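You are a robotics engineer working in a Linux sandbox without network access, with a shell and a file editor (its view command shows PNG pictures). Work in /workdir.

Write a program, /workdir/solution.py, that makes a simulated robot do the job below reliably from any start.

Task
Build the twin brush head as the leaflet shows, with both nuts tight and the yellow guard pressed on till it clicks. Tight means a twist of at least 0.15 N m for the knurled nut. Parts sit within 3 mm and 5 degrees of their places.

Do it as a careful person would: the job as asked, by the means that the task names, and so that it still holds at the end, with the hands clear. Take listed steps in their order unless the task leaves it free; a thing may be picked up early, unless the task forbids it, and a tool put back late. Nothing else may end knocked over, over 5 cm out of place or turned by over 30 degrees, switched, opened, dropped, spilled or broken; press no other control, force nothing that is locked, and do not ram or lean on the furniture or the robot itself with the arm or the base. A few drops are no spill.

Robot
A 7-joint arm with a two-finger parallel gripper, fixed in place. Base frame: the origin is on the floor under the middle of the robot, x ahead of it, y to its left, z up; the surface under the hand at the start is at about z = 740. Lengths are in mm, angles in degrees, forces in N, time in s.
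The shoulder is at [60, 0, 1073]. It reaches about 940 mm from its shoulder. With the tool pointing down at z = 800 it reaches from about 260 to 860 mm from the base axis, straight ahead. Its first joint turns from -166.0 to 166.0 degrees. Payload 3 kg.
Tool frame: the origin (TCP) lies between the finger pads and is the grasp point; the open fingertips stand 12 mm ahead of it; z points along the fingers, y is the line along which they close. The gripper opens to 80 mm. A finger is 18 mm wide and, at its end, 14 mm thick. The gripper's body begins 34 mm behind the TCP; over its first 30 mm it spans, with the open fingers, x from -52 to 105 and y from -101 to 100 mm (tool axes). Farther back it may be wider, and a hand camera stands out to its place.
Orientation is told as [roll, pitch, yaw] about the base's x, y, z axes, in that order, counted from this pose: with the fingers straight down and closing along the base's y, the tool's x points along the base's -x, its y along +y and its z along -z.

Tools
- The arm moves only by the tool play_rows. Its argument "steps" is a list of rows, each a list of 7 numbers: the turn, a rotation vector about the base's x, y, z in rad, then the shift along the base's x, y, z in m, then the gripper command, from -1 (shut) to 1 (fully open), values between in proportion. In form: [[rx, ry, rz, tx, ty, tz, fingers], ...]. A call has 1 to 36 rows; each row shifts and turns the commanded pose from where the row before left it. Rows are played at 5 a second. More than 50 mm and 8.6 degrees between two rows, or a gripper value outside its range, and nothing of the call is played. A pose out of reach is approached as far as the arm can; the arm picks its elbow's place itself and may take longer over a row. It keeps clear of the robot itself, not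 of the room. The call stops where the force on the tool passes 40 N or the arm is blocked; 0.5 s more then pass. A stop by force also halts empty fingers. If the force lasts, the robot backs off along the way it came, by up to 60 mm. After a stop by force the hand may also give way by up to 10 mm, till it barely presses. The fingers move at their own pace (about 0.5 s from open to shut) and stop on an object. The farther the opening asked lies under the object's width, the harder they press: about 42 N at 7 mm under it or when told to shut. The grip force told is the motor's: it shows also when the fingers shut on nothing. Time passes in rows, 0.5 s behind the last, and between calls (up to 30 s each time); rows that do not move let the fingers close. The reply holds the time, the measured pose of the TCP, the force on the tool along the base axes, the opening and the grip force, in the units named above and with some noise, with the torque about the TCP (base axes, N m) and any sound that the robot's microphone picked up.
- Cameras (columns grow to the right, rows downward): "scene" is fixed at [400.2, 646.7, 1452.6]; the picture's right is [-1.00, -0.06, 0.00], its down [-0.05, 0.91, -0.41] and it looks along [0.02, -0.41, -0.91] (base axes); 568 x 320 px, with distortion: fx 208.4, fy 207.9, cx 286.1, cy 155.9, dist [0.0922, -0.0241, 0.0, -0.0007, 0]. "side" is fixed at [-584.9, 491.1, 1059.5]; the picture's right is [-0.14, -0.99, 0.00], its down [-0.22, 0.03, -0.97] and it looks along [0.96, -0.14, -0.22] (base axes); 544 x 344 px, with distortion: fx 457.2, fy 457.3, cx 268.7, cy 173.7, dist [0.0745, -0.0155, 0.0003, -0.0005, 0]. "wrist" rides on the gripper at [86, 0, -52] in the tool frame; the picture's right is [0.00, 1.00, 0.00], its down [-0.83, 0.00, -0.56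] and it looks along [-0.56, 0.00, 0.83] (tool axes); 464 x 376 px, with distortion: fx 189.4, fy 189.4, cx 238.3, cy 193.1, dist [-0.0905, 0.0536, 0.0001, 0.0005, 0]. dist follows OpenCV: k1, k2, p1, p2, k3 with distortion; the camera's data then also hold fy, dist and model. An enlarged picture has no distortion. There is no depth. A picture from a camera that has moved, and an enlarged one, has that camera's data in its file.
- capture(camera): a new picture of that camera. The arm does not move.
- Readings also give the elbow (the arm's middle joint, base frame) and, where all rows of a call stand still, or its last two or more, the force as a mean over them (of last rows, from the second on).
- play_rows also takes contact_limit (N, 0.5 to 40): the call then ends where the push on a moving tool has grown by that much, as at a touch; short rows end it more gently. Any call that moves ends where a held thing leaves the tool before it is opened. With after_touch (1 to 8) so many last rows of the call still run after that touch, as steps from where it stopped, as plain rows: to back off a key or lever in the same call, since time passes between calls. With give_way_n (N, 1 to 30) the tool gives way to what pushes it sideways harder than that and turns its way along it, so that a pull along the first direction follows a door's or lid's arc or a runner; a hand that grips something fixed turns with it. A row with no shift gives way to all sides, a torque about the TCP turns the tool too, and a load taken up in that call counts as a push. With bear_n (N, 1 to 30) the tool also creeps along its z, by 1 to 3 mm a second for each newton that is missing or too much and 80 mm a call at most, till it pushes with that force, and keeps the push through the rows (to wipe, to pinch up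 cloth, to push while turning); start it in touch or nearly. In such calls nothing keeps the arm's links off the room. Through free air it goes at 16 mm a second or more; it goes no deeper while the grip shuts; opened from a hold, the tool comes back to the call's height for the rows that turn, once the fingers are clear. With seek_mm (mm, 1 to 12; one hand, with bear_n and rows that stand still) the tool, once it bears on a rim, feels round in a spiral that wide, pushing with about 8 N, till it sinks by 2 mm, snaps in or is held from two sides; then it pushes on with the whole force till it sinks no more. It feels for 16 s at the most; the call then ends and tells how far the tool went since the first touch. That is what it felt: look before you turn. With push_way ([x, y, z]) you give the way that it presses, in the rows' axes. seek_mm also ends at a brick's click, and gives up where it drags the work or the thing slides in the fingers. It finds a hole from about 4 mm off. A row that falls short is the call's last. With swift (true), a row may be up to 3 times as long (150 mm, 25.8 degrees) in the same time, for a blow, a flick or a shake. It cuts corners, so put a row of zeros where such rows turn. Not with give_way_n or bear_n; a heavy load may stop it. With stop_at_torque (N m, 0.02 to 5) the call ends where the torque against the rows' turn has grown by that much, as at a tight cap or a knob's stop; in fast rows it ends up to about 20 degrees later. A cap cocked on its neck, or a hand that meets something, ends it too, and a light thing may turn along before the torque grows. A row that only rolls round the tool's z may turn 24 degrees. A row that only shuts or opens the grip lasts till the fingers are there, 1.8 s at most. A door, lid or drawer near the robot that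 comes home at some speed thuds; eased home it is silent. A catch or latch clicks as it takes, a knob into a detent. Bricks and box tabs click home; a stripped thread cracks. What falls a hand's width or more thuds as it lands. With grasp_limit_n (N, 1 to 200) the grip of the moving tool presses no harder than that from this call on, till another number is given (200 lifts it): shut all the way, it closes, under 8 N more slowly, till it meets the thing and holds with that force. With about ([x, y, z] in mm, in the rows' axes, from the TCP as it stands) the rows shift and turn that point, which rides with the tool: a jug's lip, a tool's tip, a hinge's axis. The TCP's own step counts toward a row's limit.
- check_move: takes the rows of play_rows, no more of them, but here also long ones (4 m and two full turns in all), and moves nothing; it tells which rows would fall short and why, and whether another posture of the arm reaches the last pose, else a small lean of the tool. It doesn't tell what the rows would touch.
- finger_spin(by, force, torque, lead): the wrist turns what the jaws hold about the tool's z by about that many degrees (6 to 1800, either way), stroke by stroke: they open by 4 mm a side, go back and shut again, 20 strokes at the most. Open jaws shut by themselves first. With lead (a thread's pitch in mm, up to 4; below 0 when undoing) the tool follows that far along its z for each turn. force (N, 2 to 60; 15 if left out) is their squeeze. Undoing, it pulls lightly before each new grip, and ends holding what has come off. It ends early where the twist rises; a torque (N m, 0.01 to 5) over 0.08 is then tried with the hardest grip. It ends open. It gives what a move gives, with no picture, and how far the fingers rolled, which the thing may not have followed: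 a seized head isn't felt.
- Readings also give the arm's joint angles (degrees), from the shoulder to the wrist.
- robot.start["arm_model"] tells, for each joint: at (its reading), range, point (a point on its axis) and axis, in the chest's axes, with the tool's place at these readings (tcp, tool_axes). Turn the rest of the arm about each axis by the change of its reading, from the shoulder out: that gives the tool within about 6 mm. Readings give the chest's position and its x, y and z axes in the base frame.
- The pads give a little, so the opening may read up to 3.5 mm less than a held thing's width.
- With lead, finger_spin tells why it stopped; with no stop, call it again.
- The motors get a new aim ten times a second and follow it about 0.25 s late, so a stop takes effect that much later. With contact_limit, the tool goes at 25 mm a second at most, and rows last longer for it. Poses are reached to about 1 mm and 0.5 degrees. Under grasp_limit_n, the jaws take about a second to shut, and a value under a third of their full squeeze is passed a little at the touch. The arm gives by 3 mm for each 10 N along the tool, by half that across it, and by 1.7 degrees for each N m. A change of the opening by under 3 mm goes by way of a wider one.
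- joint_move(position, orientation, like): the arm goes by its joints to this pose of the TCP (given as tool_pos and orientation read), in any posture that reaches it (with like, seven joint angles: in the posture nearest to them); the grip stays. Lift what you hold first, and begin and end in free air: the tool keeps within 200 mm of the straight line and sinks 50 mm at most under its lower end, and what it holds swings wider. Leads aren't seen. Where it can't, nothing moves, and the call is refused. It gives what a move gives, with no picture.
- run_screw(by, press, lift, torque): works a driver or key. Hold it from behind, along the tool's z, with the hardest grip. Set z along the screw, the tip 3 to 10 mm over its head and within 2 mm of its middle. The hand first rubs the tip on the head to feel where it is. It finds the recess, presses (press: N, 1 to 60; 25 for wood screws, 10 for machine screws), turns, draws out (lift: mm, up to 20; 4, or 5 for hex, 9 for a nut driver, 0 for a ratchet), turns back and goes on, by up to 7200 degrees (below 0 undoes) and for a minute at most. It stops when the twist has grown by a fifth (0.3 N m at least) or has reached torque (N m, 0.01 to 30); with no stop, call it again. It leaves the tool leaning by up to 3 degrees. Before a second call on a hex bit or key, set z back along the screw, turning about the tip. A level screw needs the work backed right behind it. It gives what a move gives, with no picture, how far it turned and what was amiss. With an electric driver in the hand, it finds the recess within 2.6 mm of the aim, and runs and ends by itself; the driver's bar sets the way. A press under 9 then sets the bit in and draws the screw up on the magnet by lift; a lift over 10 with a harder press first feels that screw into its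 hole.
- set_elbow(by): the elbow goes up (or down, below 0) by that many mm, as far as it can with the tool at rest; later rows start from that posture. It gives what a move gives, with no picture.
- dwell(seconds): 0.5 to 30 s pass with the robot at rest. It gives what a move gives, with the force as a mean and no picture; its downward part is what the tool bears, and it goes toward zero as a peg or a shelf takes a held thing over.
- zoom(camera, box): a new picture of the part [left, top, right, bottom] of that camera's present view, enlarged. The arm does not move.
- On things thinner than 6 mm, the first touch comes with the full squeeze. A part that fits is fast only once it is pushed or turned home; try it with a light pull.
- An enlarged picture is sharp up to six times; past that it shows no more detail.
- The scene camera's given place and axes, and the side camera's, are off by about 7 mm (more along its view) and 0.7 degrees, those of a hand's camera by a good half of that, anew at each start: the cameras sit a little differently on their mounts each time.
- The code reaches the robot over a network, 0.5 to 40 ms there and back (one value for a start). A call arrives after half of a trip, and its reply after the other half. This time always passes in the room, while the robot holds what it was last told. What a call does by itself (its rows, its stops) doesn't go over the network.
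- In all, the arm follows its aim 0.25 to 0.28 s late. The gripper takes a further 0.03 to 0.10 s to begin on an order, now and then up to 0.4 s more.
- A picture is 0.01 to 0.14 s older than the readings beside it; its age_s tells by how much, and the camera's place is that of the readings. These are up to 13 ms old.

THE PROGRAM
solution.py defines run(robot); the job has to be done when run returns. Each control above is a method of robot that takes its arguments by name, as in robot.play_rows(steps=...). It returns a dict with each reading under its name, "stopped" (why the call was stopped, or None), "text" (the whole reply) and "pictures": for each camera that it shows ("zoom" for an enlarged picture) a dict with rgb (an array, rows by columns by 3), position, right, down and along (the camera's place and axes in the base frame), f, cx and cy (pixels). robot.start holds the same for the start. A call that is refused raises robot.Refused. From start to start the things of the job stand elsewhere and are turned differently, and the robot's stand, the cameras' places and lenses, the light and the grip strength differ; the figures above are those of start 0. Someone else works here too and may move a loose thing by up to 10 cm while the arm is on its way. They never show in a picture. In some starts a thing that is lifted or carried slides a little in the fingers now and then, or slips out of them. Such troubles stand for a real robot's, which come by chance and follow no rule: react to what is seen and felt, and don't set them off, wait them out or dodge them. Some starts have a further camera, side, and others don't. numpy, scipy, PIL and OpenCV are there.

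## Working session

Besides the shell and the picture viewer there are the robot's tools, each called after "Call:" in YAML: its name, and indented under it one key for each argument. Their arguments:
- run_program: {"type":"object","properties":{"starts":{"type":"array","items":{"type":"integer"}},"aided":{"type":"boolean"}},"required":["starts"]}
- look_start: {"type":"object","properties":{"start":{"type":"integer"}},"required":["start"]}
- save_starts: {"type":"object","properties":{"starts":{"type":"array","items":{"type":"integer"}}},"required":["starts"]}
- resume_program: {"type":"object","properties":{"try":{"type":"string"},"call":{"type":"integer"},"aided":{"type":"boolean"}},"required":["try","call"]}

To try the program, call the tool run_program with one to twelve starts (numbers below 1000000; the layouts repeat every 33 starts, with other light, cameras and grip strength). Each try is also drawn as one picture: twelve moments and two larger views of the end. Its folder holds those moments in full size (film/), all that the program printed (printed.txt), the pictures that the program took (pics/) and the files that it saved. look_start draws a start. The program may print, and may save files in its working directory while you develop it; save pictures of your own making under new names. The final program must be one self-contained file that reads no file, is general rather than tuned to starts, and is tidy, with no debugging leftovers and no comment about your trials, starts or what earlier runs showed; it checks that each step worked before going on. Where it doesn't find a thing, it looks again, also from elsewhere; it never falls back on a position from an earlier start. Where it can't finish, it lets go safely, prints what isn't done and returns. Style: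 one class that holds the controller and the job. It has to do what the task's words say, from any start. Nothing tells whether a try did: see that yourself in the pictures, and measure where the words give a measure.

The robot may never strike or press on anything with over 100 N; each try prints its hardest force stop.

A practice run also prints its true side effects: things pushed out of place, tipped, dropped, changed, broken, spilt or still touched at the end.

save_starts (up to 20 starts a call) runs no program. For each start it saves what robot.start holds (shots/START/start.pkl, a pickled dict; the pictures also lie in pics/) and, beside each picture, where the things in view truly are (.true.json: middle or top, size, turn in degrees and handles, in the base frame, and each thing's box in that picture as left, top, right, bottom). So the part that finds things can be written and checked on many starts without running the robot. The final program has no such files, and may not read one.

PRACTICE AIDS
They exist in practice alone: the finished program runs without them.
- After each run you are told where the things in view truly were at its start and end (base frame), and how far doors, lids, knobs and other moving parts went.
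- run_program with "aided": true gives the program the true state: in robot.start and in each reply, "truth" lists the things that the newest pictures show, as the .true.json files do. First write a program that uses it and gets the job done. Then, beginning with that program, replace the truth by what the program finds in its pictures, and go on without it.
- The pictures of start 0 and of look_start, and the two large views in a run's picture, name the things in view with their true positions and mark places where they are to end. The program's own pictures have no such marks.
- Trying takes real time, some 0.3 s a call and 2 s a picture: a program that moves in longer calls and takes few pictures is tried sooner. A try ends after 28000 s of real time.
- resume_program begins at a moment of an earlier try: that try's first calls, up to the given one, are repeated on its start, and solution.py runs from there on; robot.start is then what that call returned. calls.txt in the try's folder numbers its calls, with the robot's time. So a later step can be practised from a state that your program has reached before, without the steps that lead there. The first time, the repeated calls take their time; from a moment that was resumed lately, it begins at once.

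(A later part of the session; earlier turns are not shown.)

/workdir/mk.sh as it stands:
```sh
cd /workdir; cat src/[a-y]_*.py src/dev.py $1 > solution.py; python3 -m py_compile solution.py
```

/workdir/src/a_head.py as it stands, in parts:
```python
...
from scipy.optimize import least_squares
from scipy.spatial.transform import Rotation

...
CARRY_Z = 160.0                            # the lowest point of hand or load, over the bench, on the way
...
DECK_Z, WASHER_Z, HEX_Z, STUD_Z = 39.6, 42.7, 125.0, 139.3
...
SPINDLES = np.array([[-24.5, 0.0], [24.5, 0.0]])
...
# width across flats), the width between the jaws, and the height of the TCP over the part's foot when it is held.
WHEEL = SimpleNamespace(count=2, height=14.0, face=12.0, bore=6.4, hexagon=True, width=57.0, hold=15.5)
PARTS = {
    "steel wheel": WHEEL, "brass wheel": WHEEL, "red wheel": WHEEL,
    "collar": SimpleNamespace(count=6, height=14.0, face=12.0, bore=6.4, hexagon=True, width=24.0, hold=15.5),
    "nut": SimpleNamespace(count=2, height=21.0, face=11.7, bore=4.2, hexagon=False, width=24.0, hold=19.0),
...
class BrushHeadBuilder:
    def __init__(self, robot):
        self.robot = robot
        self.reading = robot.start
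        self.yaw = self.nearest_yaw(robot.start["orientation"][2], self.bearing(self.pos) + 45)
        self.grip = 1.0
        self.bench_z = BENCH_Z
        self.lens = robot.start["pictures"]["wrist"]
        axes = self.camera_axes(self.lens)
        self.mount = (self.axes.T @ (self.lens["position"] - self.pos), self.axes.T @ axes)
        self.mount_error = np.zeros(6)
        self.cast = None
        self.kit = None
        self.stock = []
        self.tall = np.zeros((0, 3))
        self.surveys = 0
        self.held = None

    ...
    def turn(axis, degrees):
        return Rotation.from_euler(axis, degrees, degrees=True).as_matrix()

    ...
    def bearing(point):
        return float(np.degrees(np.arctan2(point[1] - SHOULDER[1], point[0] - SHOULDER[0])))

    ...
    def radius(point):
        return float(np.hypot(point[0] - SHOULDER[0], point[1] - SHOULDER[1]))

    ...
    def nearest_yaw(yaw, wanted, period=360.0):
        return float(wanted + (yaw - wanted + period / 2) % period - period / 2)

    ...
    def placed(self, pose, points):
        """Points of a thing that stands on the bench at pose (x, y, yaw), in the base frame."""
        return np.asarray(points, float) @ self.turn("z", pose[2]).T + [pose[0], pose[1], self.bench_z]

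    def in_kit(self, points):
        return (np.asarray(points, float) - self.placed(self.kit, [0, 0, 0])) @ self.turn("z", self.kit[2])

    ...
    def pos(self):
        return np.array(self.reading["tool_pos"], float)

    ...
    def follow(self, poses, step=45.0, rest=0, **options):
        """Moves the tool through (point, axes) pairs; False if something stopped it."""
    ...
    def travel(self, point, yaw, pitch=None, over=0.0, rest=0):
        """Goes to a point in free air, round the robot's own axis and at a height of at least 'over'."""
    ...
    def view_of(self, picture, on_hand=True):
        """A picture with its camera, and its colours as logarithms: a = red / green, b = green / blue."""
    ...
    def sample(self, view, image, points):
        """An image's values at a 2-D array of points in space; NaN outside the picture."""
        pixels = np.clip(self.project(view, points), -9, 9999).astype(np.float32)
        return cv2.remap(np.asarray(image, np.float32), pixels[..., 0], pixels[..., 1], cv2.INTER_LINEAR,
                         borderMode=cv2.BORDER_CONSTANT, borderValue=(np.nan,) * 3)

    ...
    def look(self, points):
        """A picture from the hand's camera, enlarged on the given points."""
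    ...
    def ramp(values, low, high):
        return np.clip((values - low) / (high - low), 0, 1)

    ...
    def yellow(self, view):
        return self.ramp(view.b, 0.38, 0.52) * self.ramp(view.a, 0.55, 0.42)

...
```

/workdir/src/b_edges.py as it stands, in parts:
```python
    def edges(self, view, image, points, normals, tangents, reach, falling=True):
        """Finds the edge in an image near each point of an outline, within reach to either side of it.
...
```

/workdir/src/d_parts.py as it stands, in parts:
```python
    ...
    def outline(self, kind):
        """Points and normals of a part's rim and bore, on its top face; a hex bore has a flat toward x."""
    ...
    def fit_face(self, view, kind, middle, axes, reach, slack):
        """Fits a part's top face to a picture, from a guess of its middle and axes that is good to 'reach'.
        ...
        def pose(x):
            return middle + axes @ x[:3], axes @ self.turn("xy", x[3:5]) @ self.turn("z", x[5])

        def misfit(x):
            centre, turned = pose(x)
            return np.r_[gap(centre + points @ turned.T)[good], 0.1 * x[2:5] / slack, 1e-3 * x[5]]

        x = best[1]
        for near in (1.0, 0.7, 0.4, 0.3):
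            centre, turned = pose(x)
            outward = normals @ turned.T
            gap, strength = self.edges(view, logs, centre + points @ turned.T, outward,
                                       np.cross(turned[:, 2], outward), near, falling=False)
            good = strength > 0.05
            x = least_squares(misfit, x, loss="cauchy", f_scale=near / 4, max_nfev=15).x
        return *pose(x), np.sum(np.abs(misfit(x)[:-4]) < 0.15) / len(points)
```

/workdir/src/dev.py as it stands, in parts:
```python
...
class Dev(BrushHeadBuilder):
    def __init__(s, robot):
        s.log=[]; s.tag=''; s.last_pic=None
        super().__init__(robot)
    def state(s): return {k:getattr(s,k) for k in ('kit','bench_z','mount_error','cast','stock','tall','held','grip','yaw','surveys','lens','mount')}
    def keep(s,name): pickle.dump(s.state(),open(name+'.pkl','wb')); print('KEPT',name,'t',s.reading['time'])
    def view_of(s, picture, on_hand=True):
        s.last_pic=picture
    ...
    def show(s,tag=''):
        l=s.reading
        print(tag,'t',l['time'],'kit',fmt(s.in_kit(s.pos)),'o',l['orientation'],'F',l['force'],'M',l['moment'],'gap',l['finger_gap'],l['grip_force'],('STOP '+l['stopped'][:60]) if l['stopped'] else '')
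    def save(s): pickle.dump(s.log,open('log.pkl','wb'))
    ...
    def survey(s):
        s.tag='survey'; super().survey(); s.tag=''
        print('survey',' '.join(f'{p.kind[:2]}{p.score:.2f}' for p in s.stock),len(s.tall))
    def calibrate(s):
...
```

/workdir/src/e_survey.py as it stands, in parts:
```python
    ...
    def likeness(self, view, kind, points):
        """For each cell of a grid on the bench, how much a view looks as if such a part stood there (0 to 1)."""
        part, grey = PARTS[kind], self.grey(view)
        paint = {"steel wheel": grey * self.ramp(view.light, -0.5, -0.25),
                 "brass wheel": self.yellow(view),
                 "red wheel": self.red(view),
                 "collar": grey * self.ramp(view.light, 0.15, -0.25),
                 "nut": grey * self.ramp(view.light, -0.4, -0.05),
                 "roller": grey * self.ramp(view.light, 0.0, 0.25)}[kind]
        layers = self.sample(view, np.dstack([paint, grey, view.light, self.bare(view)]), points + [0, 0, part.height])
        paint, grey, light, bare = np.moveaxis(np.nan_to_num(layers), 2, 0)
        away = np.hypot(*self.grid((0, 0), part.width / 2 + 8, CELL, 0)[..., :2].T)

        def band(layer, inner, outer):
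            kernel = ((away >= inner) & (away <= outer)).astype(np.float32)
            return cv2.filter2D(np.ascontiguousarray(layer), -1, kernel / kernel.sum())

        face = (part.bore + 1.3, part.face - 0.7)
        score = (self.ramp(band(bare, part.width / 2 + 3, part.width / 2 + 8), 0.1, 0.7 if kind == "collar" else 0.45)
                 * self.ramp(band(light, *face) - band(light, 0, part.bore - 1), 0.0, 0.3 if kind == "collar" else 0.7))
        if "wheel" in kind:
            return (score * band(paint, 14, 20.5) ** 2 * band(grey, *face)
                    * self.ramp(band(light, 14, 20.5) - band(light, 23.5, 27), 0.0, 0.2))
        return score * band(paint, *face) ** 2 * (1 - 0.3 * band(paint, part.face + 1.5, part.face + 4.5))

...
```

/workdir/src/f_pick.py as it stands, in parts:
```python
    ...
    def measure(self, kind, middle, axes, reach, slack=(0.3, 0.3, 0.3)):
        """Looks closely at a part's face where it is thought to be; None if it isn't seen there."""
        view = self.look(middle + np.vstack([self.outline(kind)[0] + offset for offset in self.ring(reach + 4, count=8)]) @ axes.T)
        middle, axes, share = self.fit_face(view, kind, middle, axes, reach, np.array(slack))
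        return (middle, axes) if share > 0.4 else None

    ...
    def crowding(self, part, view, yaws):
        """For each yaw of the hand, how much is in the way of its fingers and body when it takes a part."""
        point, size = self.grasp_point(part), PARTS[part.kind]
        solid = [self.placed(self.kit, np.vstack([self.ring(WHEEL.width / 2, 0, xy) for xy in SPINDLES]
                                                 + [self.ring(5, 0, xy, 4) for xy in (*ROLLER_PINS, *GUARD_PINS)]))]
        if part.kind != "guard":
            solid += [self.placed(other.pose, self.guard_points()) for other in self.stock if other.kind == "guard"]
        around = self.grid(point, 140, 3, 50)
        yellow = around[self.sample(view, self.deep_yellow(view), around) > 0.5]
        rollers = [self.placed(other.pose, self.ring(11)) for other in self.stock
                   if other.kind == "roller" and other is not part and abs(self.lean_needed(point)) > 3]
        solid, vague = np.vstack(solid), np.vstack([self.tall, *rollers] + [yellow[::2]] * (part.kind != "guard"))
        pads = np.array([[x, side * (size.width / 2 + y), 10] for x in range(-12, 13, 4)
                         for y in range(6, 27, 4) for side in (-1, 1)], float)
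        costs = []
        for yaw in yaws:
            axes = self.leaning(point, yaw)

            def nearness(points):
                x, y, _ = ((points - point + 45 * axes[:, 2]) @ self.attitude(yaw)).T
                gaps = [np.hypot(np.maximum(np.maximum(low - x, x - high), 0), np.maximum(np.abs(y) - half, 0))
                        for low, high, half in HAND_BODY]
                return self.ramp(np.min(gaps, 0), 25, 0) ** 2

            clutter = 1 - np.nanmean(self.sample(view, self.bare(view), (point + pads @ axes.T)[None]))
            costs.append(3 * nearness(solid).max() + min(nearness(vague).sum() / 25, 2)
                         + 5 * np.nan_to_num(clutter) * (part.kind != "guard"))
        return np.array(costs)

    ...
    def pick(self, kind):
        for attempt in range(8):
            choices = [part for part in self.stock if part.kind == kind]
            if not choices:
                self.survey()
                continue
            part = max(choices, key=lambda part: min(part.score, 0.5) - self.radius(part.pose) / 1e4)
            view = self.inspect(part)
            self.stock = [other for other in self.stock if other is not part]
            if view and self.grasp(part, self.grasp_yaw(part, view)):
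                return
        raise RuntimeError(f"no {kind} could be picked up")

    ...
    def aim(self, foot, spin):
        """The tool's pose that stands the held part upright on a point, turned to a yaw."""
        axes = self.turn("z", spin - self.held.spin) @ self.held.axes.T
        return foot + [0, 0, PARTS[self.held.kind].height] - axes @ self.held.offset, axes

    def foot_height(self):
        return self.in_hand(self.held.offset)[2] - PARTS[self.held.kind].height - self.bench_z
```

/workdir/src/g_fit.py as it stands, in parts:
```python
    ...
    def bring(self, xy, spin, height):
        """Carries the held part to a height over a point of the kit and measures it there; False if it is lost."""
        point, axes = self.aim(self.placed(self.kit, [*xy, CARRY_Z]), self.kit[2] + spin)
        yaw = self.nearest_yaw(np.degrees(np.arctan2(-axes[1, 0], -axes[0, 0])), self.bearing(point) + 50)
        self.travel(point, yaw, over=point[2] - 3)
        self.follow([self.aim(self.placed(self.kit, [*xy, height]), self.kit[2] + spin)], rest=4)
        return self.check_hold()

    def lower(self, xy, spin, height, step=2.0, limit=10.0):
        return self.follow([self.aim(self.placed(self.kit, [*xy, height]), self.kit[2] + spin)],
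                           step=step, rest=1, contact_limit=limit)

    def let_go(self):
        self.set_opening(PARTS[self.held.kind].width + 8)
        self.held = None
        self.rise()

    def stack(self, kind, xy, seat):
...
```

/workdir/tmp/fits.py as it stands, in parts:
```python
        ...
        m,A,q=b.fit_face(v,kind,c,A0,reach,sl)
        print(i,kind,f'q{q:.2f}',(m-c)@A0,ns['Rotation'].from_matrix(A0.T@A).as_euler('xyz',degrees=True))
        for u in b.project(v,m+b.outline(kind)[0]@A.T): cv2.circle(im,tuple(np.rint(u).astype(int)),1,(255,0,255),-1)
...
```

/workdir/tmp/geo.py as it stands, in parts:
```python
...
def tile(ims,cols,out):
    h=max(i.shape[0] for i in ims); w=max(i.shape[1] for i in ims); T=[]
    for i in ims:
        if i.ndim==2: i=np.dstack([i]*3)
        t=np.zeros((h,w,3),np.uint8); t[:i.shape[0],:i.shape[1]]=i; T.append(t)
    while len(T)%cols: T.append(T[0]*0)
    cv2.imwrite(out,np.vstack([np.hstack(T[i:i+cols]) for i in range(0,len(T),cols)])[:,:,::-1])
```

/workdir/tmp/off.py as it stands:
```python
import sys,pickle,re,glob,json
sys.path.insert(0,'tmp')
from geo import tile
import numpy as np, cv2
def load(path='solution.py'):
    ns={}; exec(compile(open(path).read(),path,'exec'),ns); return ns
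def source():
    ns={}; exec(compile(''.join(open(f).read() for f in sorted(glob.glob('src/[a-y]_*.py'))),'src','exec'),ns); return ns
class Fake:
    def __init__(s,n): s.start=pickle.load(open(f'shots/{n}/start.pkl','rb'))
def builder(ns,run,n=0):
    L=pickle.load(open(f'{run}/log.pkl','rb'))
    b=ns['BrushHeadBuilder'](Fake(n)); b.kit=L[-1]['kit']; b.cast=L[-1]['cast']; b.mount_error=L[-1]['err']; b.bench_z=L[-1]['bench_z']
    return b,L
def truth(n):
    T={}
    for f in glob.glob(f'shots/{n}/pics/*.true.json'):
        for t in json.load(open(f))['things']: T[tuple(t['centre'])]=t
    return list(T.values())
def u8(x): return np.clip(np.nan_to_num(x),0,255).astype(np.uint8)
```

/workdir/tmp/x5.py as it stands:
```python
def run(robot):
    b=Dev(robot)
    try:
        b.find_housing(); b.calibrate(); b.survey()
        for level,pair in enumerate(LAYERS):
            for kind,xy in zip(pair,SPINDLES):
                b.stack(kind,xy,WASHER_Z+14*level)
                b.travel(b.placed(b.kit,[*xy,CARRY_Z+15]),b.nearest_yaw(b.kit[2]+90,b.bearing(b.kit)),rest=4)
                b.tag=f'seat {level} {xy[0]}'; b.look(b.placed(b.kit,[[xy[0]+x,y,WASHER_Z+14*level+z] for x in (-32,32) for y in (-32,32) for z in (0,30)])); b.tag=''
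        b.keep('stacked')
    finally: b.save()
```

View /workdir/tmp/v.png

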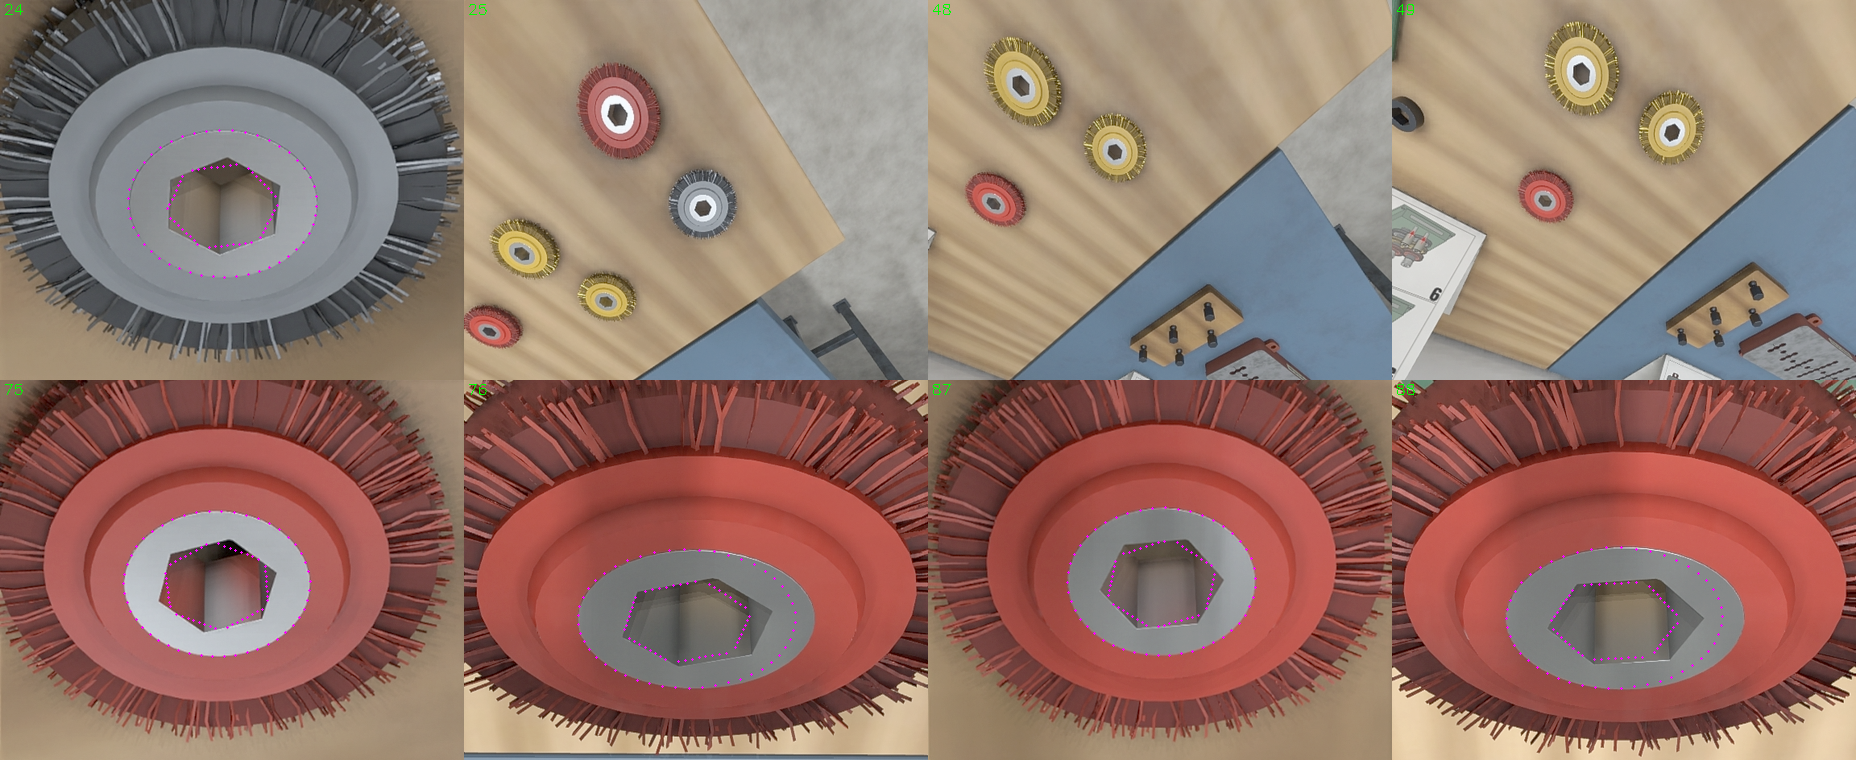

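```bash
cd /workdir && python3 - <<'E'
s=open('src/d_parts.py').read()
s=s.replace('''            return np.r_[gap(centre + points @ turned.T)[good], 0.1 * x[2:5] / slack, 1e-3 * x[5]]''','''            gaps = near / 3 * np.arctan(gap(centre + points @ turned.T)[good] / (near / 3))
            return np.r_[gaps, 0.3 * x[2:5] / slack, 1e-3 * x[5]]''')
s=s.replace('''            x = least_squares(misfit, x, loss="cauchy", f_scale=near / 4, max_nfev=15).x
        return *pose(x), np.sum(np.abs(misfit(x)[:-4]) < 0.15) / len(points)''','''            x = least_squares(misfit, x, max_nfev=20).x
        return *pose(x), np.sum(np.abs(misfit(x)[:-4]) < 0.1) / len(points)''')
open('src/d_parts.py','w').write(s)
s=open('src/a_head.py').read()
s=s.replace("count=2, height=14.0, face=12.0","count=2, height=14.0, face=11.3")
open('src/a_head.py','w').write(s)
E
cat > tmp/rad.py <<'E'
import sys,time; sys.path.insert(0,'tmp')
from off import *
from scipy.optimize import least_squares
ns=source(); np.set_printoptions(suppress=True,linewidth=200,precision=2)
kinds=sys.argv[1].split(',')
for run in sys.argv[2:]:
  b,L=builder(ns,run)
  for i,l in enumerate(L):
    if 'fit' not in l: continue
    kind,c,A0,reach,sl=l['fit']
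    if not any(k in kind for k in kinds): continue
    b.reading=l['reading']; v=b.view_of(l['pic'])
    if l['held']: c=c.copy(); c[2]=b.pos[2]-ns['PARTS'][kind].hold+ns['PARTS'][kind].height; A0=b.turn('z',l['reading']['orientation'][2])
    m,A,q=b.fit_face(v,kind,c,A0,reach+3,np.array([.1,.3,.3]) if not l['held'] else np.array([.1,1,5]))
    pts,N=b.outline(kind); W=m+pts@A.T
    f,s=b.edges(v,np.log(v.rgb+8),W,N@A.T,np.cross(A[:,2],N@A.T),.7,False)
    e=least_squares(lambda x:f(m+(pts+np.repeat(x[:2],48)[:,None]*N+[x[2],x[3],0])@A.T),[0,0,0,0],loss='cauchy',f_scale=.05).x
    print(i,kind,'hand' if l['held'] else 'bench',f'q{q:.2f}',(m-c)@A0,ns['Rotation'].from_matrix(A0.T@A).as_euler('xyz',degrees=True),'dr',e[:2])
E
python3 tmp/rad.py wheel,collar runs/011_start0
```

```text
24 steel wheel bench q0.91 [ 0.32 -0.79 -0.01] [ 0.03  0.06 26.41] dr [-0.14  0.04]
26 steel wheel bench q0.91 [ 0.73 -0.63 -0.01] [ 0.04  0.08 25.87] dr [-0.13  0.04]
27 steel wheel hand q0.75 [-5.08 -0.11  0.02] [-0.28 -1.24 26.34] dr [0.04 0.07]
30 collar bench q0.91 [ 0.58  0.48 -0.01] [ -0.03   0.03 -25.55] dr [-0.06  0.03]
31 collar hand q0.85 [-0.54  0.03  0.  ] [  0.09  -0.49 -24.78] dr [-0.06  0.04]
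34 collar bench q1.00 [ 1.95 -0.84 -0.  ] [ -0.01   0.01 -21.38] dr [-0.02  0.03]
35 collar hand q0.88 [-1.04 -0.23 -0.01] [ -0.05   0.38 -20.69] dr [-0.08  0.03]
38 steel wheel bench q0.27 [-1.22 -4.19 -0.  ] [-0.01  0.01 17.65] dr [0.01 0.08]
55 steel wheel bench q0.92 [-0.65 -1.41 -0.01] [0.01 0.1  3.64] dr [-0.13  0.05]
56 steel wheel hand q0.65 [-4.89 -0.02  0.01] [ 0.2  -1.17  3.64] dr [0.16 0.16]
59 brass wheel bench q0.99 [-0.3  -0.46 -0.01] [ -0.02   0.07 -23.37] dr [-0.05  0.04]
60 brass wheel hand q0.84 [-4.93  0.13  0.02] [  0.93  -0.67 -24.01] dr [0.09 0.09]
63 collar bench q0.94 [-0.93  0.29 -0.01] [ -0.05   0.06 -30.11] dr [-0.09  0.04]
64 collar hand q0.86 [-0.05  0.09 -0.01] [  0.27  -0.42 -31.12] dr [-0.02  0.02]
67 collar bench q0.95 [ 0.02  0.19 -0.01] [ 0.01  0.04 15.38] dr [-0.07  0.03]
68 collar hand q0.88 [ 1.04 -0.02  0.01] [-0.45 -0.7  15.97] dr [0.01 0.09]
71 brass wheel bench q1.00 [ 1.99 -0.21 -0.01] [ -0.01   0.04 -28.53] dr [-0.04  0.03]
72 brass wheel hand q0.98 [-6.45 -0.08 -0.  ] [ -0.56  -0.48 -28.55] dr [-0.03  0.03]
75 red wheel bench q1.00 [ 0.48 -1.26 -0.01] [ 0.02  0.06 17.76] dr [-0.08  0.03]
76 red wheel hand q0.84 [-4.63 -0.1   0.02] [-0.25 -1.01 17.49] dr [0.06 0.09]
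79 collar bench q0.96 [-0.2  -0.44 -0.01] [ -0.02   0.04 -12.59] dr [-0.07  0.04]
80 collar hand q0.92 [-0.21 -0.01 -0.  ] [  0.13  -0.44 -13.89] dr [-0.06  0.04]
83 collar bench q1.00 [-0.09  1.07 -0.  ] [-0.02  0.   -7.08] dr [-0.06  0.03]
84 collar hand q0.91 [-0.64  0.11 -0.01] [-0.06  0.15 -7.11] dr [-0.08  0.02]
87 red wheel bench q1.00 [ 0.13  0.13 -0.01] [0.01 0.08 6.61] dr [-0.09  0.03]
88 red wheel hand q0.99 [-6.59 -0.1  -0.01] [-0.08 -0.15  7.05] dr [-0.07  0.04]
```

```bash
cd /workdir && sed -i 's/face=11.3, bore=6.4,/face=11.23, bore=6.44,/; s/face=12.0, bore=6.4, hexagon=True, width=24/face=11.94, bore=6.44, hexagon=True, width=24/' src/a_head.py && cat > tmp/sv.py <<'E'
import sys,time; sys.path.insert(0,'tmp')
from off import *
ns=source(); np.set_printoptions(suppress=True,linewidth=200,precision=1)
OUT=[];CR=[]
for run in sys.argv[1:]:
    b,L=builder(ns,run)
    V=[b.view_of(l['pic']) for l in L if l['tag']=='survey'][:15]
    it=iter(V); b.look_down_on=lambda t: next(it)
    t=time.time(); b.survey(); print(run,round(time.time()-t,1),' '.join(f'{p.kind[:2]}{p.score:.2f}' for p in b.stock))
    X,Y=np.meshgrid(np.arange(-520,620,1.25),np.arange(330,-380,-1.25)); P=b.placed(b.kit,np.stack([X,Y,0*X+10],-1))
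    S=np.ma.masked_invalid([b.sample(v,v.rgb,P) for v in V]); im=u8(np.ma.median(S,0).filled(0)).copy()
    px=lambda p:(int((p[0]+520)/1.25),int((330-p[1])/1.25))
    for p in b.in_kit(b.tall): cv2.circle(im,px(p),1,(255,0,0),-1)
    for p in b.stock:
        c=px(b.in_kit(p.pose*[1,1,0])); cv2.circle(im,c,12,(0,255,0),1); cv2.putText(im,f'{p.kind[:2]}{p.score:.2f}',(c[0]+10,c[1]),0,.4,(0,0,255),1)
    OUT.append(im)
tile(OUT,2 if len(OUT)>1 else 1,'tmp/v.png')
E
python3 tmp/sv.py runs/011_start0
```

```text
runs/011_start0 12.9 co1.00 st0.99 st0.99 co0.99 co0.98 nu0.98 co0.98 co0.98 co0.97 ro0.96 nu0.96 re0.93 br0.89 br0.88 ro0.84 re0.67 nu0.63 nu0.49 nu0.43 nu0.41 nu0.41 nu0.27 co0.23 st0.22 gu0.99
```

View /workdir/tmp/v.png

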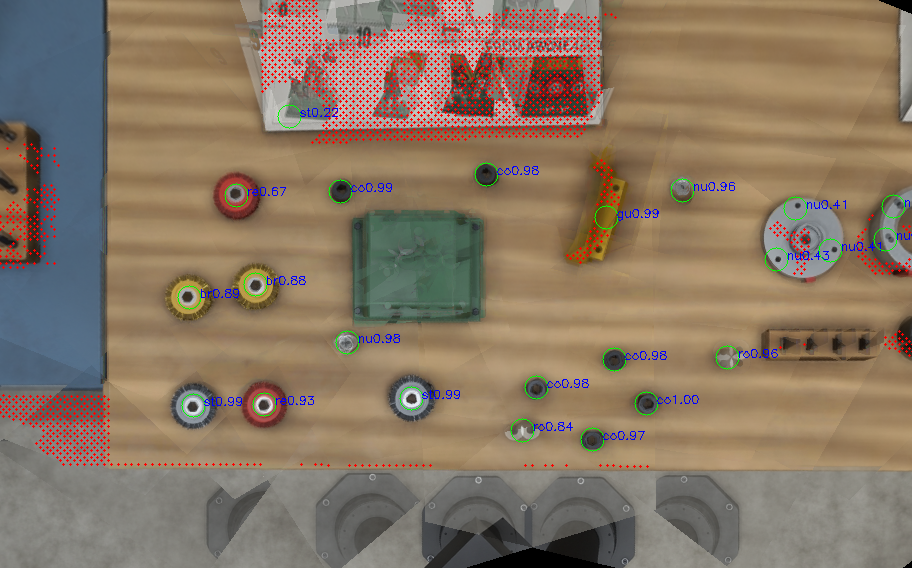

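```bash
cd /workdir && python3 - <<'E'
s=open('src/e_survey.py').read()
s=s.replace('''        score = (self.ramp(band(bare, part.width / 2 + 3, part.width / 2 + 8), 0.1, 0.7 if kind == "collar" else 0.45)
''','''        alone = band(bare, part.width / 2 + 3, part.width / 2 + 8)
        score = ((self.ramp(alone, 0.35, 0.8) if kind in ("collar", "nut") else self.ramp(alone, 0.1, 0.5))
''')
open('src/e_survey.py','w').write(s)
s=open('src/f_pick.py').read()
s=s.replace('''        solid, vague = np.vstack(solid), np.vstack([self.tall, *rollers] + [yellow[::2]] * (part.kind != "guard"))
''','''        solid = np.vstack(solid + rollers)
''')
s=s.replace('''            def nearness(points):''','''            def nearness(points, margin=25):''').replace("np.min(gaps, 0), 25, 0)","np.min(gaps, 0), margin, 0)")
s=s.replace('''            costs.append(3 * nearness(solid).max() + min(nearness(vague).sum() / 25, 2)
                         + 5 * np.nan_to_num(clutter) * (part.kind != "guard"))''','''            costs.append(3 * nearness(solid).max() + min(nearness(self.tall, 5).sum() / 30, 2)
                         + min(nearness(yellow).sum() / 60, 1.5) + 5 * np.nan_to_num(clutter))''')
s=s.replace('''        if part.kind != "guard":
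            solid += [self''','''        solid += [self''')
s=s.replace("key=lambda part: min(part.score, 0.5) - self.radius(part.pose) / 1e4","key=lambda part: part.score")
s=s.replace("if share > 0.4 else","if share > 0.45 else")
open('src/f_pick.py','w').write(s)
s=open('src/dev.py').read()
s=s.replace("print('KEPT',name,'t',s.reading['time'])","print('KEPT',name,'t',s.reading['time'])\n    def load(s,path): s.__dict__.update(pickle.load(open(path,'rb')))")
s=s.replace('''        super().__init__(robot)
''','''        if 'wrist' not in (robot.start.get('pictures') or {}):
            s.robot=robot; s.reading=robot.start; return
        super().__init__(robot)
''')
open('src/dev.py','w').write(s)
E
sh mk.sh tmp/x5.py
```

```text
(no output)
```

Call:
run_program:
  starts: [0]

```text
start 0: the program ran to its end; ended at 516 s after 304 calls; force stops 0; side effects: none; picture: runs/012_start0/film.png
truly, at the start (base frame, mm): steel wire wheel middle [23.0, 580.0, 747.0], turned -136.0 degrees; spacer collar middle [429.0, 182.0, 747.0], turned -4.0 degrees; steel wire wheel middle [224.0, 395.0, 747.0], turned 24.0 degrees; spacer collar middle [348.0, 198.0, 747.0], turned -101.0 degrees; brass wire wheel middle [115.0, 681.0, 747.0], turned -138.0 degrees; spacer collar middle [438.0, 250.0, 747.0], turned -146.0 degrees; brass wire wheel middle [185.0, 632.0, 747.0], turned -20.0 degrees; spacer collar middle [343.0, 293.0, 747.0], turned -55.0 degrees; red nylon wheel middle [248.0, 730.0, 747.0], turned -158.0 degrees; spacer collar middle [345.0, 641.0, 747.0], turned -31.0 degrees; red nylon wheel middle [87.0, 519.0, 747.0], turned -81.0 degrees; spacer collar middle [488.0, 527.0, 747.0], turned -72.0 degrees; guide roller middle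 [539.0, 152.0, 760.0], turned -11.0 degrees; guide roller middle [295.0, 268.0, 760.0], turned -34.0 degrees; knurled nut middle [648.0, 341.0, 750.0], turned 88.0 degrees; knurled nut middle [215.0, 500.0, 750.0], turned 135.0 degrees
truly, at the end (base frame, mm): steel wire wheel middle [329.0, 527.0, 790.0], turned 135.0 degrees; spacer collar middle [364.0, 492.0, 790.0], turned 76.0 degrees; steel wire wheel middle [364.0, 492.0, 804.0], turned 15.0 degrees; spacer collar middle [329.0, 526.0, 860.0], turned -165.0 degrees; brass wire wheel middle [364.0, 492.0, 832.0], turned -105.0 degrees; spacer collar middle [364.0, 492.0, 846.0], turned -105.0 degrees; brass wire wheel middle [329.0, 526.0, 818.0], turned 15.0 degrees; spacer collar middle [364.0, 492.0, 818.0], turned -104.0 degrees; red nylon wheel middle [364.0, 491.0, 860.0], turned -165.0 degrees; spacer collar middle [329.0, 526.0, 804.0], turned 75.0 degrees; red nylon wheel middle [329.0, 526.0, 846.0], turned -45.0 degrees; guide roller middle [539.0, 152.0, 760.0], turned -11.0 degrees; guide roller middle [295.0, 268.0, 760.0], turned -34.0 degrees; knurled nut middle [648.0, 341.0, 750.0], turned 88.0 degrees; knurled nut middle [215.0, 500.0, 750.0], turned 135.0 degrees; yellow guard middle [550.0, 395.0, 788.0], turned -151.0 degrees
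3] M [-0.01, 0.03, 0.02] gap 56.6 41.6 STOP stopped in row 4: the force on the tool changed by as much a
   stop t 263.6 kit [24.8, 0.2, 139.2] o [1.1, 0.1, 119.4] F [-0.3, -0.7, 0.2] M [0.01, 0.02, -0.02] gap 56.6 41.9 STOP stopped in row 4: the force on the tool changed by as much a
grasp brass wheel [184.4, 631.7, 0.0] r 644 turn 45 cost 0.03 t 271.3
  fit#57 brass wheel bench q1.00 d [-0.6, -0.5, -0.0] rot [0.0, 0.0, -23.3] gap 72.7
  fit#58 brass wheel hand q1.00 d [-0.1, 0.0, 0.7] rot [-0.7, -0.5, -23.1] gap 56.7
grasp collar [342.4, 291.7, 0.0] r 406 turn 135 cost 0.11 t 301.4
  fit#61 collar bench q1.00 d [-0.7, -1.5, 0.1] rot [-0.0, -0.0, 4.0] gap 39.9
  fit#62 collar hand q0.96 d [0.0, -0.4, 0.2] rot [-0.0, -0.3, 4.2] gap 22.9
grasp collar [488.4, 527.7, 0.0] r 680 turn 10 cost 0.73 t 333.1
  fit#65 collar bench q0.99 d [-0.2, -0.2, -0.1] rot [0.0, 0.0, -12.4] gap 40.0
  fit#66 collar hand q0.93 d [-0.1, -0.2, 0.4] rot [-0.1, -0.4, -13.2] gap 22.4
grasp brass wheel [116.4, 681.7, 0.0] r 684 turn 45 cost 0.00 t 363.2
  fit#69 brass wheel bench q1.00 d [0.4, 1.2, 0.0] rot [0.0, -0.0, -28.7] gap 72.6
  fit#70 brass wheel hand q1.00 d [0.7, 0.1, 0.2] rot [-0.3, -0.3, -28.5] gap 56.5
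grasp red wheel [88.4, 519.7, 0.0] r 520 turn 35 cost 0.01 t 394.6
  fit#73 red wheel bench q1.00 d [0.2, 1.1, 0.0] rot [0.0, -0.0, -22.2] gap 72.6
  fit#74 red wheel hand q1.00 d [-0.1, -0.3, 0.4] rot [0.3, -0.2, -22.4] gap 56.8
grasp collar [438.4, 249.7, 0.0] r 453 turn 45 cost 0.00 t 425.3
  fit#77 collar bench q0.99 d [0.2, 0.4, -0.0] rot [-0.0, -0.0, 15.2] gap 39.6
  fit#78 collar hand q0.90 d [-0.7, 0.3, 0.6] rot [-0.3, -0.2, 15.4] gap 22.3
grasp collar [348.4, 197.7, 0.0] r 350 turn 190 cost 0.17 t 455.0
  fit#81 collar bench q1.00 d [-0.1, -0.5, -0.0] rot [-0.0, 0.0, -25.4] gap 40.4
  fit#82 collar hand q0.90 d [0.4, -0.0, 0.2] rot [0.0, -0.4, -24.5] gap 22.7
   stop t 479.8 kit [-24.4, 0.8, 139.4] o [0.3, 0.2, 159.9] F [-2.8, -0.3, 2.5] M [-0.02, 0.03, 0.0] gap 22.6 42.3 STOP stopped in row 13: the force on the tool changed by as much 
grasp red wheel [248.4, 729.7, 0.0] r 754 turn 45 cost 0.00 t 490.6
  fit#85 red wheel bench q1.00 d [0.2, 0.3, 0.0] rot [-0.0, -0.0, 21.5] gap 72.9
  fit#86 red wheel hand q1.00 d [-0.3, 0.2, 0.0] rot [-0.1, -0.1, 21.7] gap 56.8
   stop t 509.4 kit [22.5, 0.7, 139.1] o [0.2, 0.4, 113.4] F [-0.7, -1.8, -0.9] M [-0.02, 0.04, -0.03] gap 56.8 42.1 STOP stopped in row 11: the force on the tool changed by as much 
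KEPT stacked t 516.0
```

```bash
cd /workdir; cut -c1-150 runs/012_start0/printed.txt | head -34; tail -3 runs/012_start0/calls.txt; python3 - <<'E'
import sys; sys.path.insert(0,'tmp')
from off import *
L=pickle.load(open('runs/012_start0/log.pkl','rb'))
tile([cv2.resize(l['pic']['rgb'],(310,254),interpolation=cv2.INTER_AREA) for l in L if l['tag'][:4]=='seat'],6,'tmp/v.png')
E
```

```text
cal [346.9, 509.1, 315.2] 740.52 [-1.9, -1.2, 3.6, 0.3, 0.3, -0.3]
survey co1.00 st1.00 co0.99 co0.99 st0.99 co0.98 nu0.97 co0.97 co0.97 ro0.96 nu0.96 re0.93 br0.90 br0.89 ro0.84 re0.65 nu0.25 gu1.00 2624
grasp steel wheel [24.4, 579.7, 0.0] r 581 turn 105 cost 0.06 t 82.6
  fit#24 steel wheel bench q1.00 d [0.9, -0.7, -0.1] rot [0.0, 0.1, 25.9] gap 72.7
  fit#25 steel wheel hand q0.97 d [-0.1, 0.1, 0.2] rot [-0.2, 0.2, 25.8] gap 56.7
grasp collar [428.4, 181.7, 0.0] r 411 turn 55 cost 0.01 t 115.2
  fit#28 collar bench q1.00 d [0.8, -0.8, 0.0] rot [0.0, -0.0, -24.9] gap 39.9
  fit#29 collar hand q0.91 d [-0.4, -0.2, 0.4] rot [0.0, -0.3, -24.5] gap 22.7
   stop t 134.9 kit [22.4, -0.5, 138.3] o [-0.1, 0.3, 159.6] F [-0.2, -1.7, 0.7] M [0.0, 0.01, -0.01] gap 22.7 41.7 STOP stopped in row 13: the force 
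grasp collar [346.4, 639.7, 0.0] r 701 turn -30 cost 1.33 t 147.2
  fit#32 collar bench q0.99 d [-0.4, 1.1, -0.0] rot [-0.0, 0.0, -6.5] gap 40.6
  fit#33 collar hand q0.94 d [-0.8, -0.1, 0.2] rot [0.1, -0.1, -6.8] gap 22.8
grasp steel wheel [224.4, 393.7, 0.0] r 427 turn 110 cost 0.07 t 178.0
  fit#36 steel wheel bench q0.01 d [3.6, 3.5, -0.0] rot [-0.0, 0.0, 0.0] gap 72.9
  GRASP FAILED t 185.4 kit [-5.9, -167.9, 177.6] o [0.0, -0.2, 176.9] F [-0.7, 0.3, -0.7] M [0.0, -0.03, -0.04] gap 72.9 0.0 
survey nu0.99 co0.99 co0.98 co0.97 st0.97 nu0.96 re0.95 ro0.95 co0.90 br0.90 br0.88 ro0.87 re0.69 ro0.31 gu0.99 4054
grasp steel wheel [236.4, 331.7, 0.0] r 376 turn 75 cost 0.40 t 240.0
  fit#53 steel wheel bench q0.92 d [1.3, -1.1, 0.0] rot [0.0, 0.0, 15.7] gap 72.9
  fit#54 steel wheel hand q0.94 d [-0.0, 0.0, 0.1] rot [-0.8, 0.2, 15.5] gap 56.6
   stop t 259.7 kit [24.8, 0.6, 139.7] o [0.9, 0.2, 119.3] F [-0.2, -0.2, 0.7] M [-0.01, 0.02, 0.01] gap 56.6 42.4 STOP stopped in row 13: the force o
   stop t 261.0 kit [24.7, 0.4, 139.5] o [0.9, 0.2, 119.3] F [-0.7, -1.5, 1.6] M [-0.06, 0.02, 0.01] gap 56.6 41.9 STOP stopped in row 4: the force on
   stop t 262.3 kit [24.8, 0.3, 139.4] o [0.9, 0.2, 119.3] F [-2.3, -1.0, 1.3] M [-0.01, 0.03, 0.02] gap 56.6 41.6 STOP stopped in row 4: the force on
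   stop t 263.6 kit [24.8, 0.2, 139.2] o [1.1, 0.1, 119.4] F [-0.3, -0.7, 0.2] M [0.01, 0.02, -0.02] gap 56.6 41.9 STOP stopped in row 4: the force on
grasp brass wheel [184.4, 631.7, 0.0] r 644 turn 45 cost 0.03 t 271.3
  fit#57 brass wheel bench q1.00 d [-0.6, -0.5, -0.0] rot [0.0, 0.0, -23.3] gap 72.7
  fit#58 brass wheel hand q1.00 d [-0.1, 0.0, 0.7] rot [-0.7, -0.5, -23.1] gap 56.7
grasp collar [342.4, 291.7, 0.0] r 406 turn 135 cost 0.11 t 301.4
  fit#61 collar bench q1.00 d [-0.7, -1.5, 0.1] rot [-0.0, -0.0, 4.0] gap 39.9
  fit#62 collar hand q0.96 d [0.0, -0.4, 0.2] rot [-0.0, -0.3, 4.2] gap 22.9
grasp collar [488.4, 527.7, 0.0] r 680 turn 10 cost 0.73 t 333.1
  fit#65 collar bench q0.99 d [-0.2, -0.2, -0.1] rot [0.0, 0.0, -12.4] gap 40.0
  fit#66 collar hand q0.93 d [-0.1, -0.2, 0.4] rot [-0.1, -0.4, -13.2] gap 22.4
grasp brass wheel [116.4, 681.7, 0.0] r 684 turn 45 cost 0.00 t 363.2
  fit#69 brass wheel bench q1.00 d [0.4, 1.2, 0.0] rot [0.0, -0.0, -28.7] gap 72.6
302 512.9 s play_rows
303 516.0 s play_rows
304 516.1 s zoom
```

View /workdir/tmp/v.png

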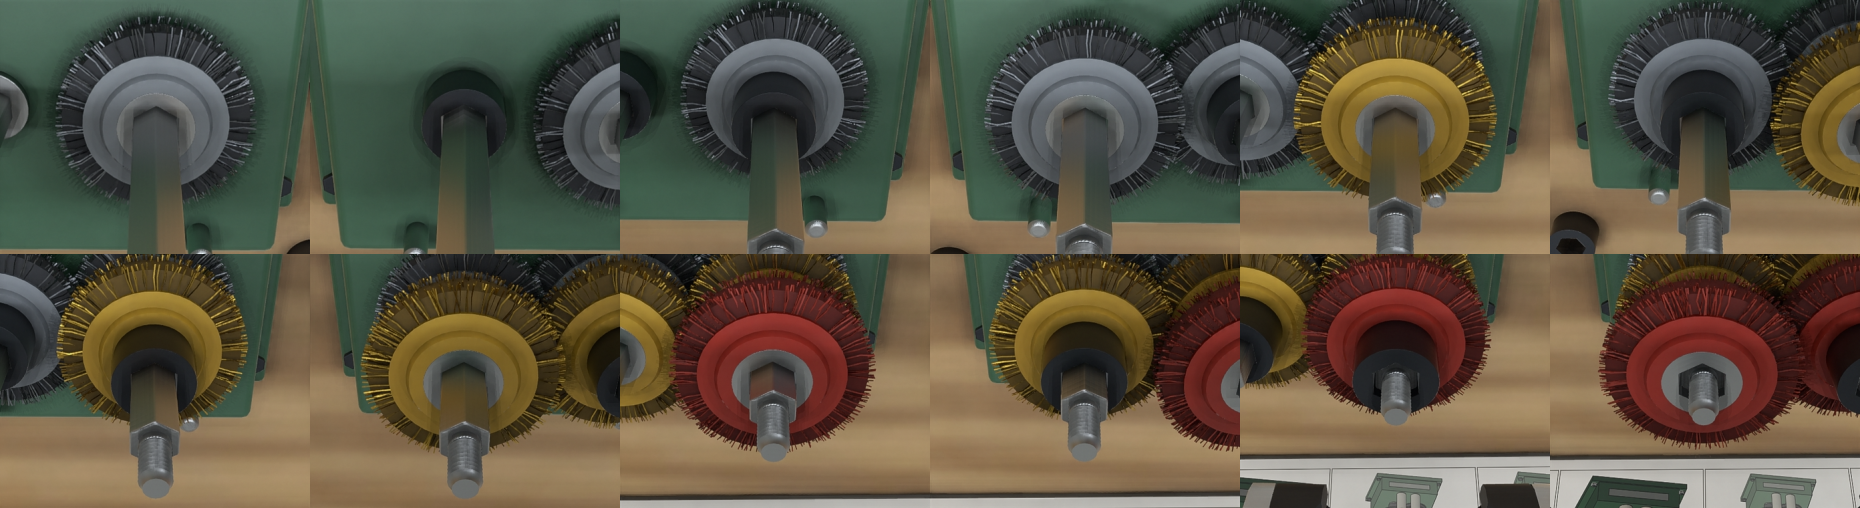

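```bash
cd /workdir && cat > tmp/x6.py <<'E'
def run(robot):
    b=Dev(robot); b.load('/workdir/runs/012_start0/stacked.pkl')
    try:
        for xy in SPINDLES:
            b.pick('nut'); b.bring(xy,90,STUD_Z+6); b.show('over')
            b.follow([b.aim(b.placed(b.kit,[*xy,STUD_Z+2]),b.kit[2]+90)],rest=2)
            b.lower(xy,90,128,step=1,limit=5); b.show('down'); print('foot',b.foot_height())
            for k in range(3):
                b.reading=robot.finger_spin(by=1800,force=15,torque=0.25,lead=1.25); b.show('spin'); print(b.reading['text'].split('time:')[0][:600])
                if b.reading['stopped'] or 'twist' in b.reading['text']: break
            print(b.reading['text'][-500:])
            b.let_go()
            b.travel(b.placed(b.kit,[*xy,CARRY_Z+30]),b.nearest_yaw(b.kit[2]+90,b.bearing(b.kit)),rest=4)
            b.tag=f'seat nut {xy[0]}'; b.look(b.placed(b.kit,[[xy[0]+x,y,127+z] for x in (-20,20) for y in (-20,20) for z in (0,30)])); b.tag=''
        b.keep('nuts')
    finally: b.save()
E
sh mk.sh tmp/x6.py
```

```text
(no output)
```

Call:
resume_program:
  try: "012_start0"
  call: 304

```text
start 0: the program ran to its end; ended at 954 s after 42 calls; force stops 0; side effects: none; picture: runs/013_start0/film.png
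truly, at the start (base frame, mm): steel wire wheel middle [23.0, 580.0, 747.0], turned -136.0 degrees; spacer collar middle [429.0, 182.0, 747.0], turned -4.0 degrees; steel wire wheel middle [224.0, 395.0, 747.0], turned 24.0 degrees; spacer collar middle [348.0, 198.0, 747.0], turned -101.0 degrees; brass wire wheel middle [115.0, 681.0, 747.0], turned -138.0 degrees; spacer collar middle [438.0, 250.0, 747.0], turned -146.0 degrees; brass wire wheel middle [185.0, 632.0, 747.0], turned -20.0 degrees; spacer collar middle [343.0, 293.0, 747.0], turned -55.0 degrees; red nylon wheel middle [248.0, 730.0, 747.0], turned -158.0 degrees; spacer collar middle [345.0, 641.0, 747.0], turned -31.0 degrees; red nylon wheel middle [87.0, 519.0, 747.0], turned -81.0 degrees; spacer collar middle [488.0, 527.0, 747.0], turned -72.0 degrees; guide roller middle [539.0, 152.0, 760.0], turned -11.0 degrees; guide roller middle [295.0, 268.0, 760.0], turned -34.0 degrees; knurled nut middle [648.0, 341.0, 750.0], turned 88.0 degrees; knurled nut middle [215.0, 500.0, 750.0], turned 135.0 degrees
truly, at the end (base frame, mm): steel wire wheel middle [329.0, 527.0, 790.0], turned 135.0 degrees; spacer collar middle [363.0, 491.0, 790.0], turned 75.0 degrees; steel wire wheel middle [224.0, 395.0, 747.0], turned 24.0 degrees; spacer collar middle [348.0, 198.0, 747.0], turned -101.0 degrees; brass wire wheel middle [115.0, 681.0, 747.0], turned -138.0 degrees; spacer collar middle [438.0, 250.0, 747.0], turned -146.0 degrees; brass wire wheel middle [185.0, 632.0, 747.0], turned -20.0 degrees; spacer collar middle [343.0, 293.0, 747.0], turned -55.0 degrees; red nylon wheel middle [248.0, 730.0, 747.0], turned -158.0 degrees; spacer collar middle [397.0, 607.0, 747.0], turned -41.0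 degrees; red nylon wheel middle [87.0, 519.0, 747.0], turned -81.0 degrees; spacer collar middle [488.0, 527.0, 747.0], turned -72.0 degrees; guide roller middle [539.0, 152.0, 760.0], turned -11.0 degrees; guide roller middle [295.0, 268.0, 760.0], turned -34.0 degrees; knurled nut middle [364.0, 492.0, 878.0], turned -160.0 degrees; knurled nut middle [329.0, 526.0, 878.0], turned 140.0 degrees
0.5, -0.7, 0.6] M [0.0, 0.01, -0.05] gap 23.0 42.0 STOP stopped in row 8: the force on the tool changed by as much a
foot 135.8422196618451
spin t 601.7 kit [-25.3, -0.0, 151.8] o [-0.8, -0.3, -73.9] F [0.3, 0.1, -0.4] M [0.02, 0.0, -0.01] gap 37.4 0.1 

spin t 665.2 kit [-24.8, 0.1, 149.0] o [-0.8, 0.4, -74.4] F [0.2, 1.0, -0.2] M [0.0, -0.03, 0.01] gap 37.4 0.1 

spin t 734.9 kit [-24.3, -0.3, 148.7] o [-0.7, 0.6, -74.8] F [0.1, 0.0, -0.4] M [0.04, -0.02, 0.02] gap 36.5 0.1 

time: 734.9
tool_pos: [329.4, 526.0, 889.2]
orientation: [-0.7, 0.6, -74.8]
force: [0.1, 0.0, -0.4]
mean force: [-0.06, -0.35, -0.02]
moment: [0.04, -0.02, 0.02]
finger_gap: 36.5
grip_force: 0.1
joint angles: [103.0, 28.5, -41.8, 117.1, 28.4, 44.5, 118.5]
elbow: [66.8, 212.1, 1321.1]
chest position: [0.0, 0.2, 1073.0]
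chest axes: [[1.0, 0.0, 0.0], [0.0, 1.0, 0.0], [0.0, 0.0, 1.0]]
fingers rolled: 900.0
strokes: 6
grasp nut [648.4, 339.7, 0.0] r 679 turn 145 cost 0.13 t 744.6
  fit#5 nut bench q0.62 d [0.2, -1.4, -0.0] rot [-0.0, 0.0, 2.7] gap 40.4
  fit#6 nut hand q0.76 d [-0.8, -0.3, 0.1] rot [0.1, -1.4, -5.6] gap 23.0
over t 763.3 kit [24.8, 0.6, 164.4] o [0.1, 0.0, 45.2] F [0.0, -0.7, -1.0] M [0.02, -0.02, 0.01] gap 23.0 42.2 
   stop t 766.3 kit [23.5, 1.6, 157.4] o [-0.1, 1.8, 50.8] F [-0.5, -2.6, 0.9] M [-0.03, 0.04, 0.02] gap 23.0 42.2 STOP stopped in row 6: the force on the tool changed by as much a
down t 766.3 kit [23.5, 1.6, 157.4] o [-0.1, 1.8, 50.8] F [-0.5, -2.6, 0.9] M [-0.03, 0.04, 0.02] gap 23.0 42.2 STOP stopped in row 6: the force on the tool changed by as much a
foot 138.461597670576
spin t 831.6 kit [24.1, -0.1, 155.5] o [-1.3, -0.4, -79.7] F [0.1, -0.4, 0.3] M [-0.04, 0.01, 0.02] gap 37.4 0.0 

spin t 895.8 kit [24.3, -0.1, 153.0] o [-1.6, -0.1, -80.2] F [0.4, -0.4, 0.1] M [-0.04, 0.02, 0.0] gap 36.3 0.1 

spin t 948.1 kit [24.6, -0.5, 152.2] o [-1.3, 0.1, -60.0] F [-0.5, -0.4, -0.4] M [-0.02, 0.04, 0.01] gap 36.9 0.1 STOP the twist at the wrist rose to the torque asked for

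time: 948.1
tool_pos: [364.0, 491.4, 892.7]
orientation: [-1.3, 0.1, -60.0]
force: [-0.5, -0.4, -0.4]
mean force: [-0.04, -0.09, 0.0]
moment: [-0.02, 0.04, 0.01]
finger_gap: 36.9
grip_force: 0.1
joint angles: [95.3, 24.9, -38.2, 119.5, 23.1, 44.0, 102.4]
elbow: [91.8, 197.3, 1327.5]
chest position: [0.0, 0.2, 1073.0]
chest axes: [[1.0, 0.0, 0.0], [0.0, 1.0, 0.0], [0.0, 0.0, 1.0]]
fingers rolled: 514.0
strokes: 5
stopped: the twist at the wrist rose to the torque asked for
KEPT nuts t 954.1
```

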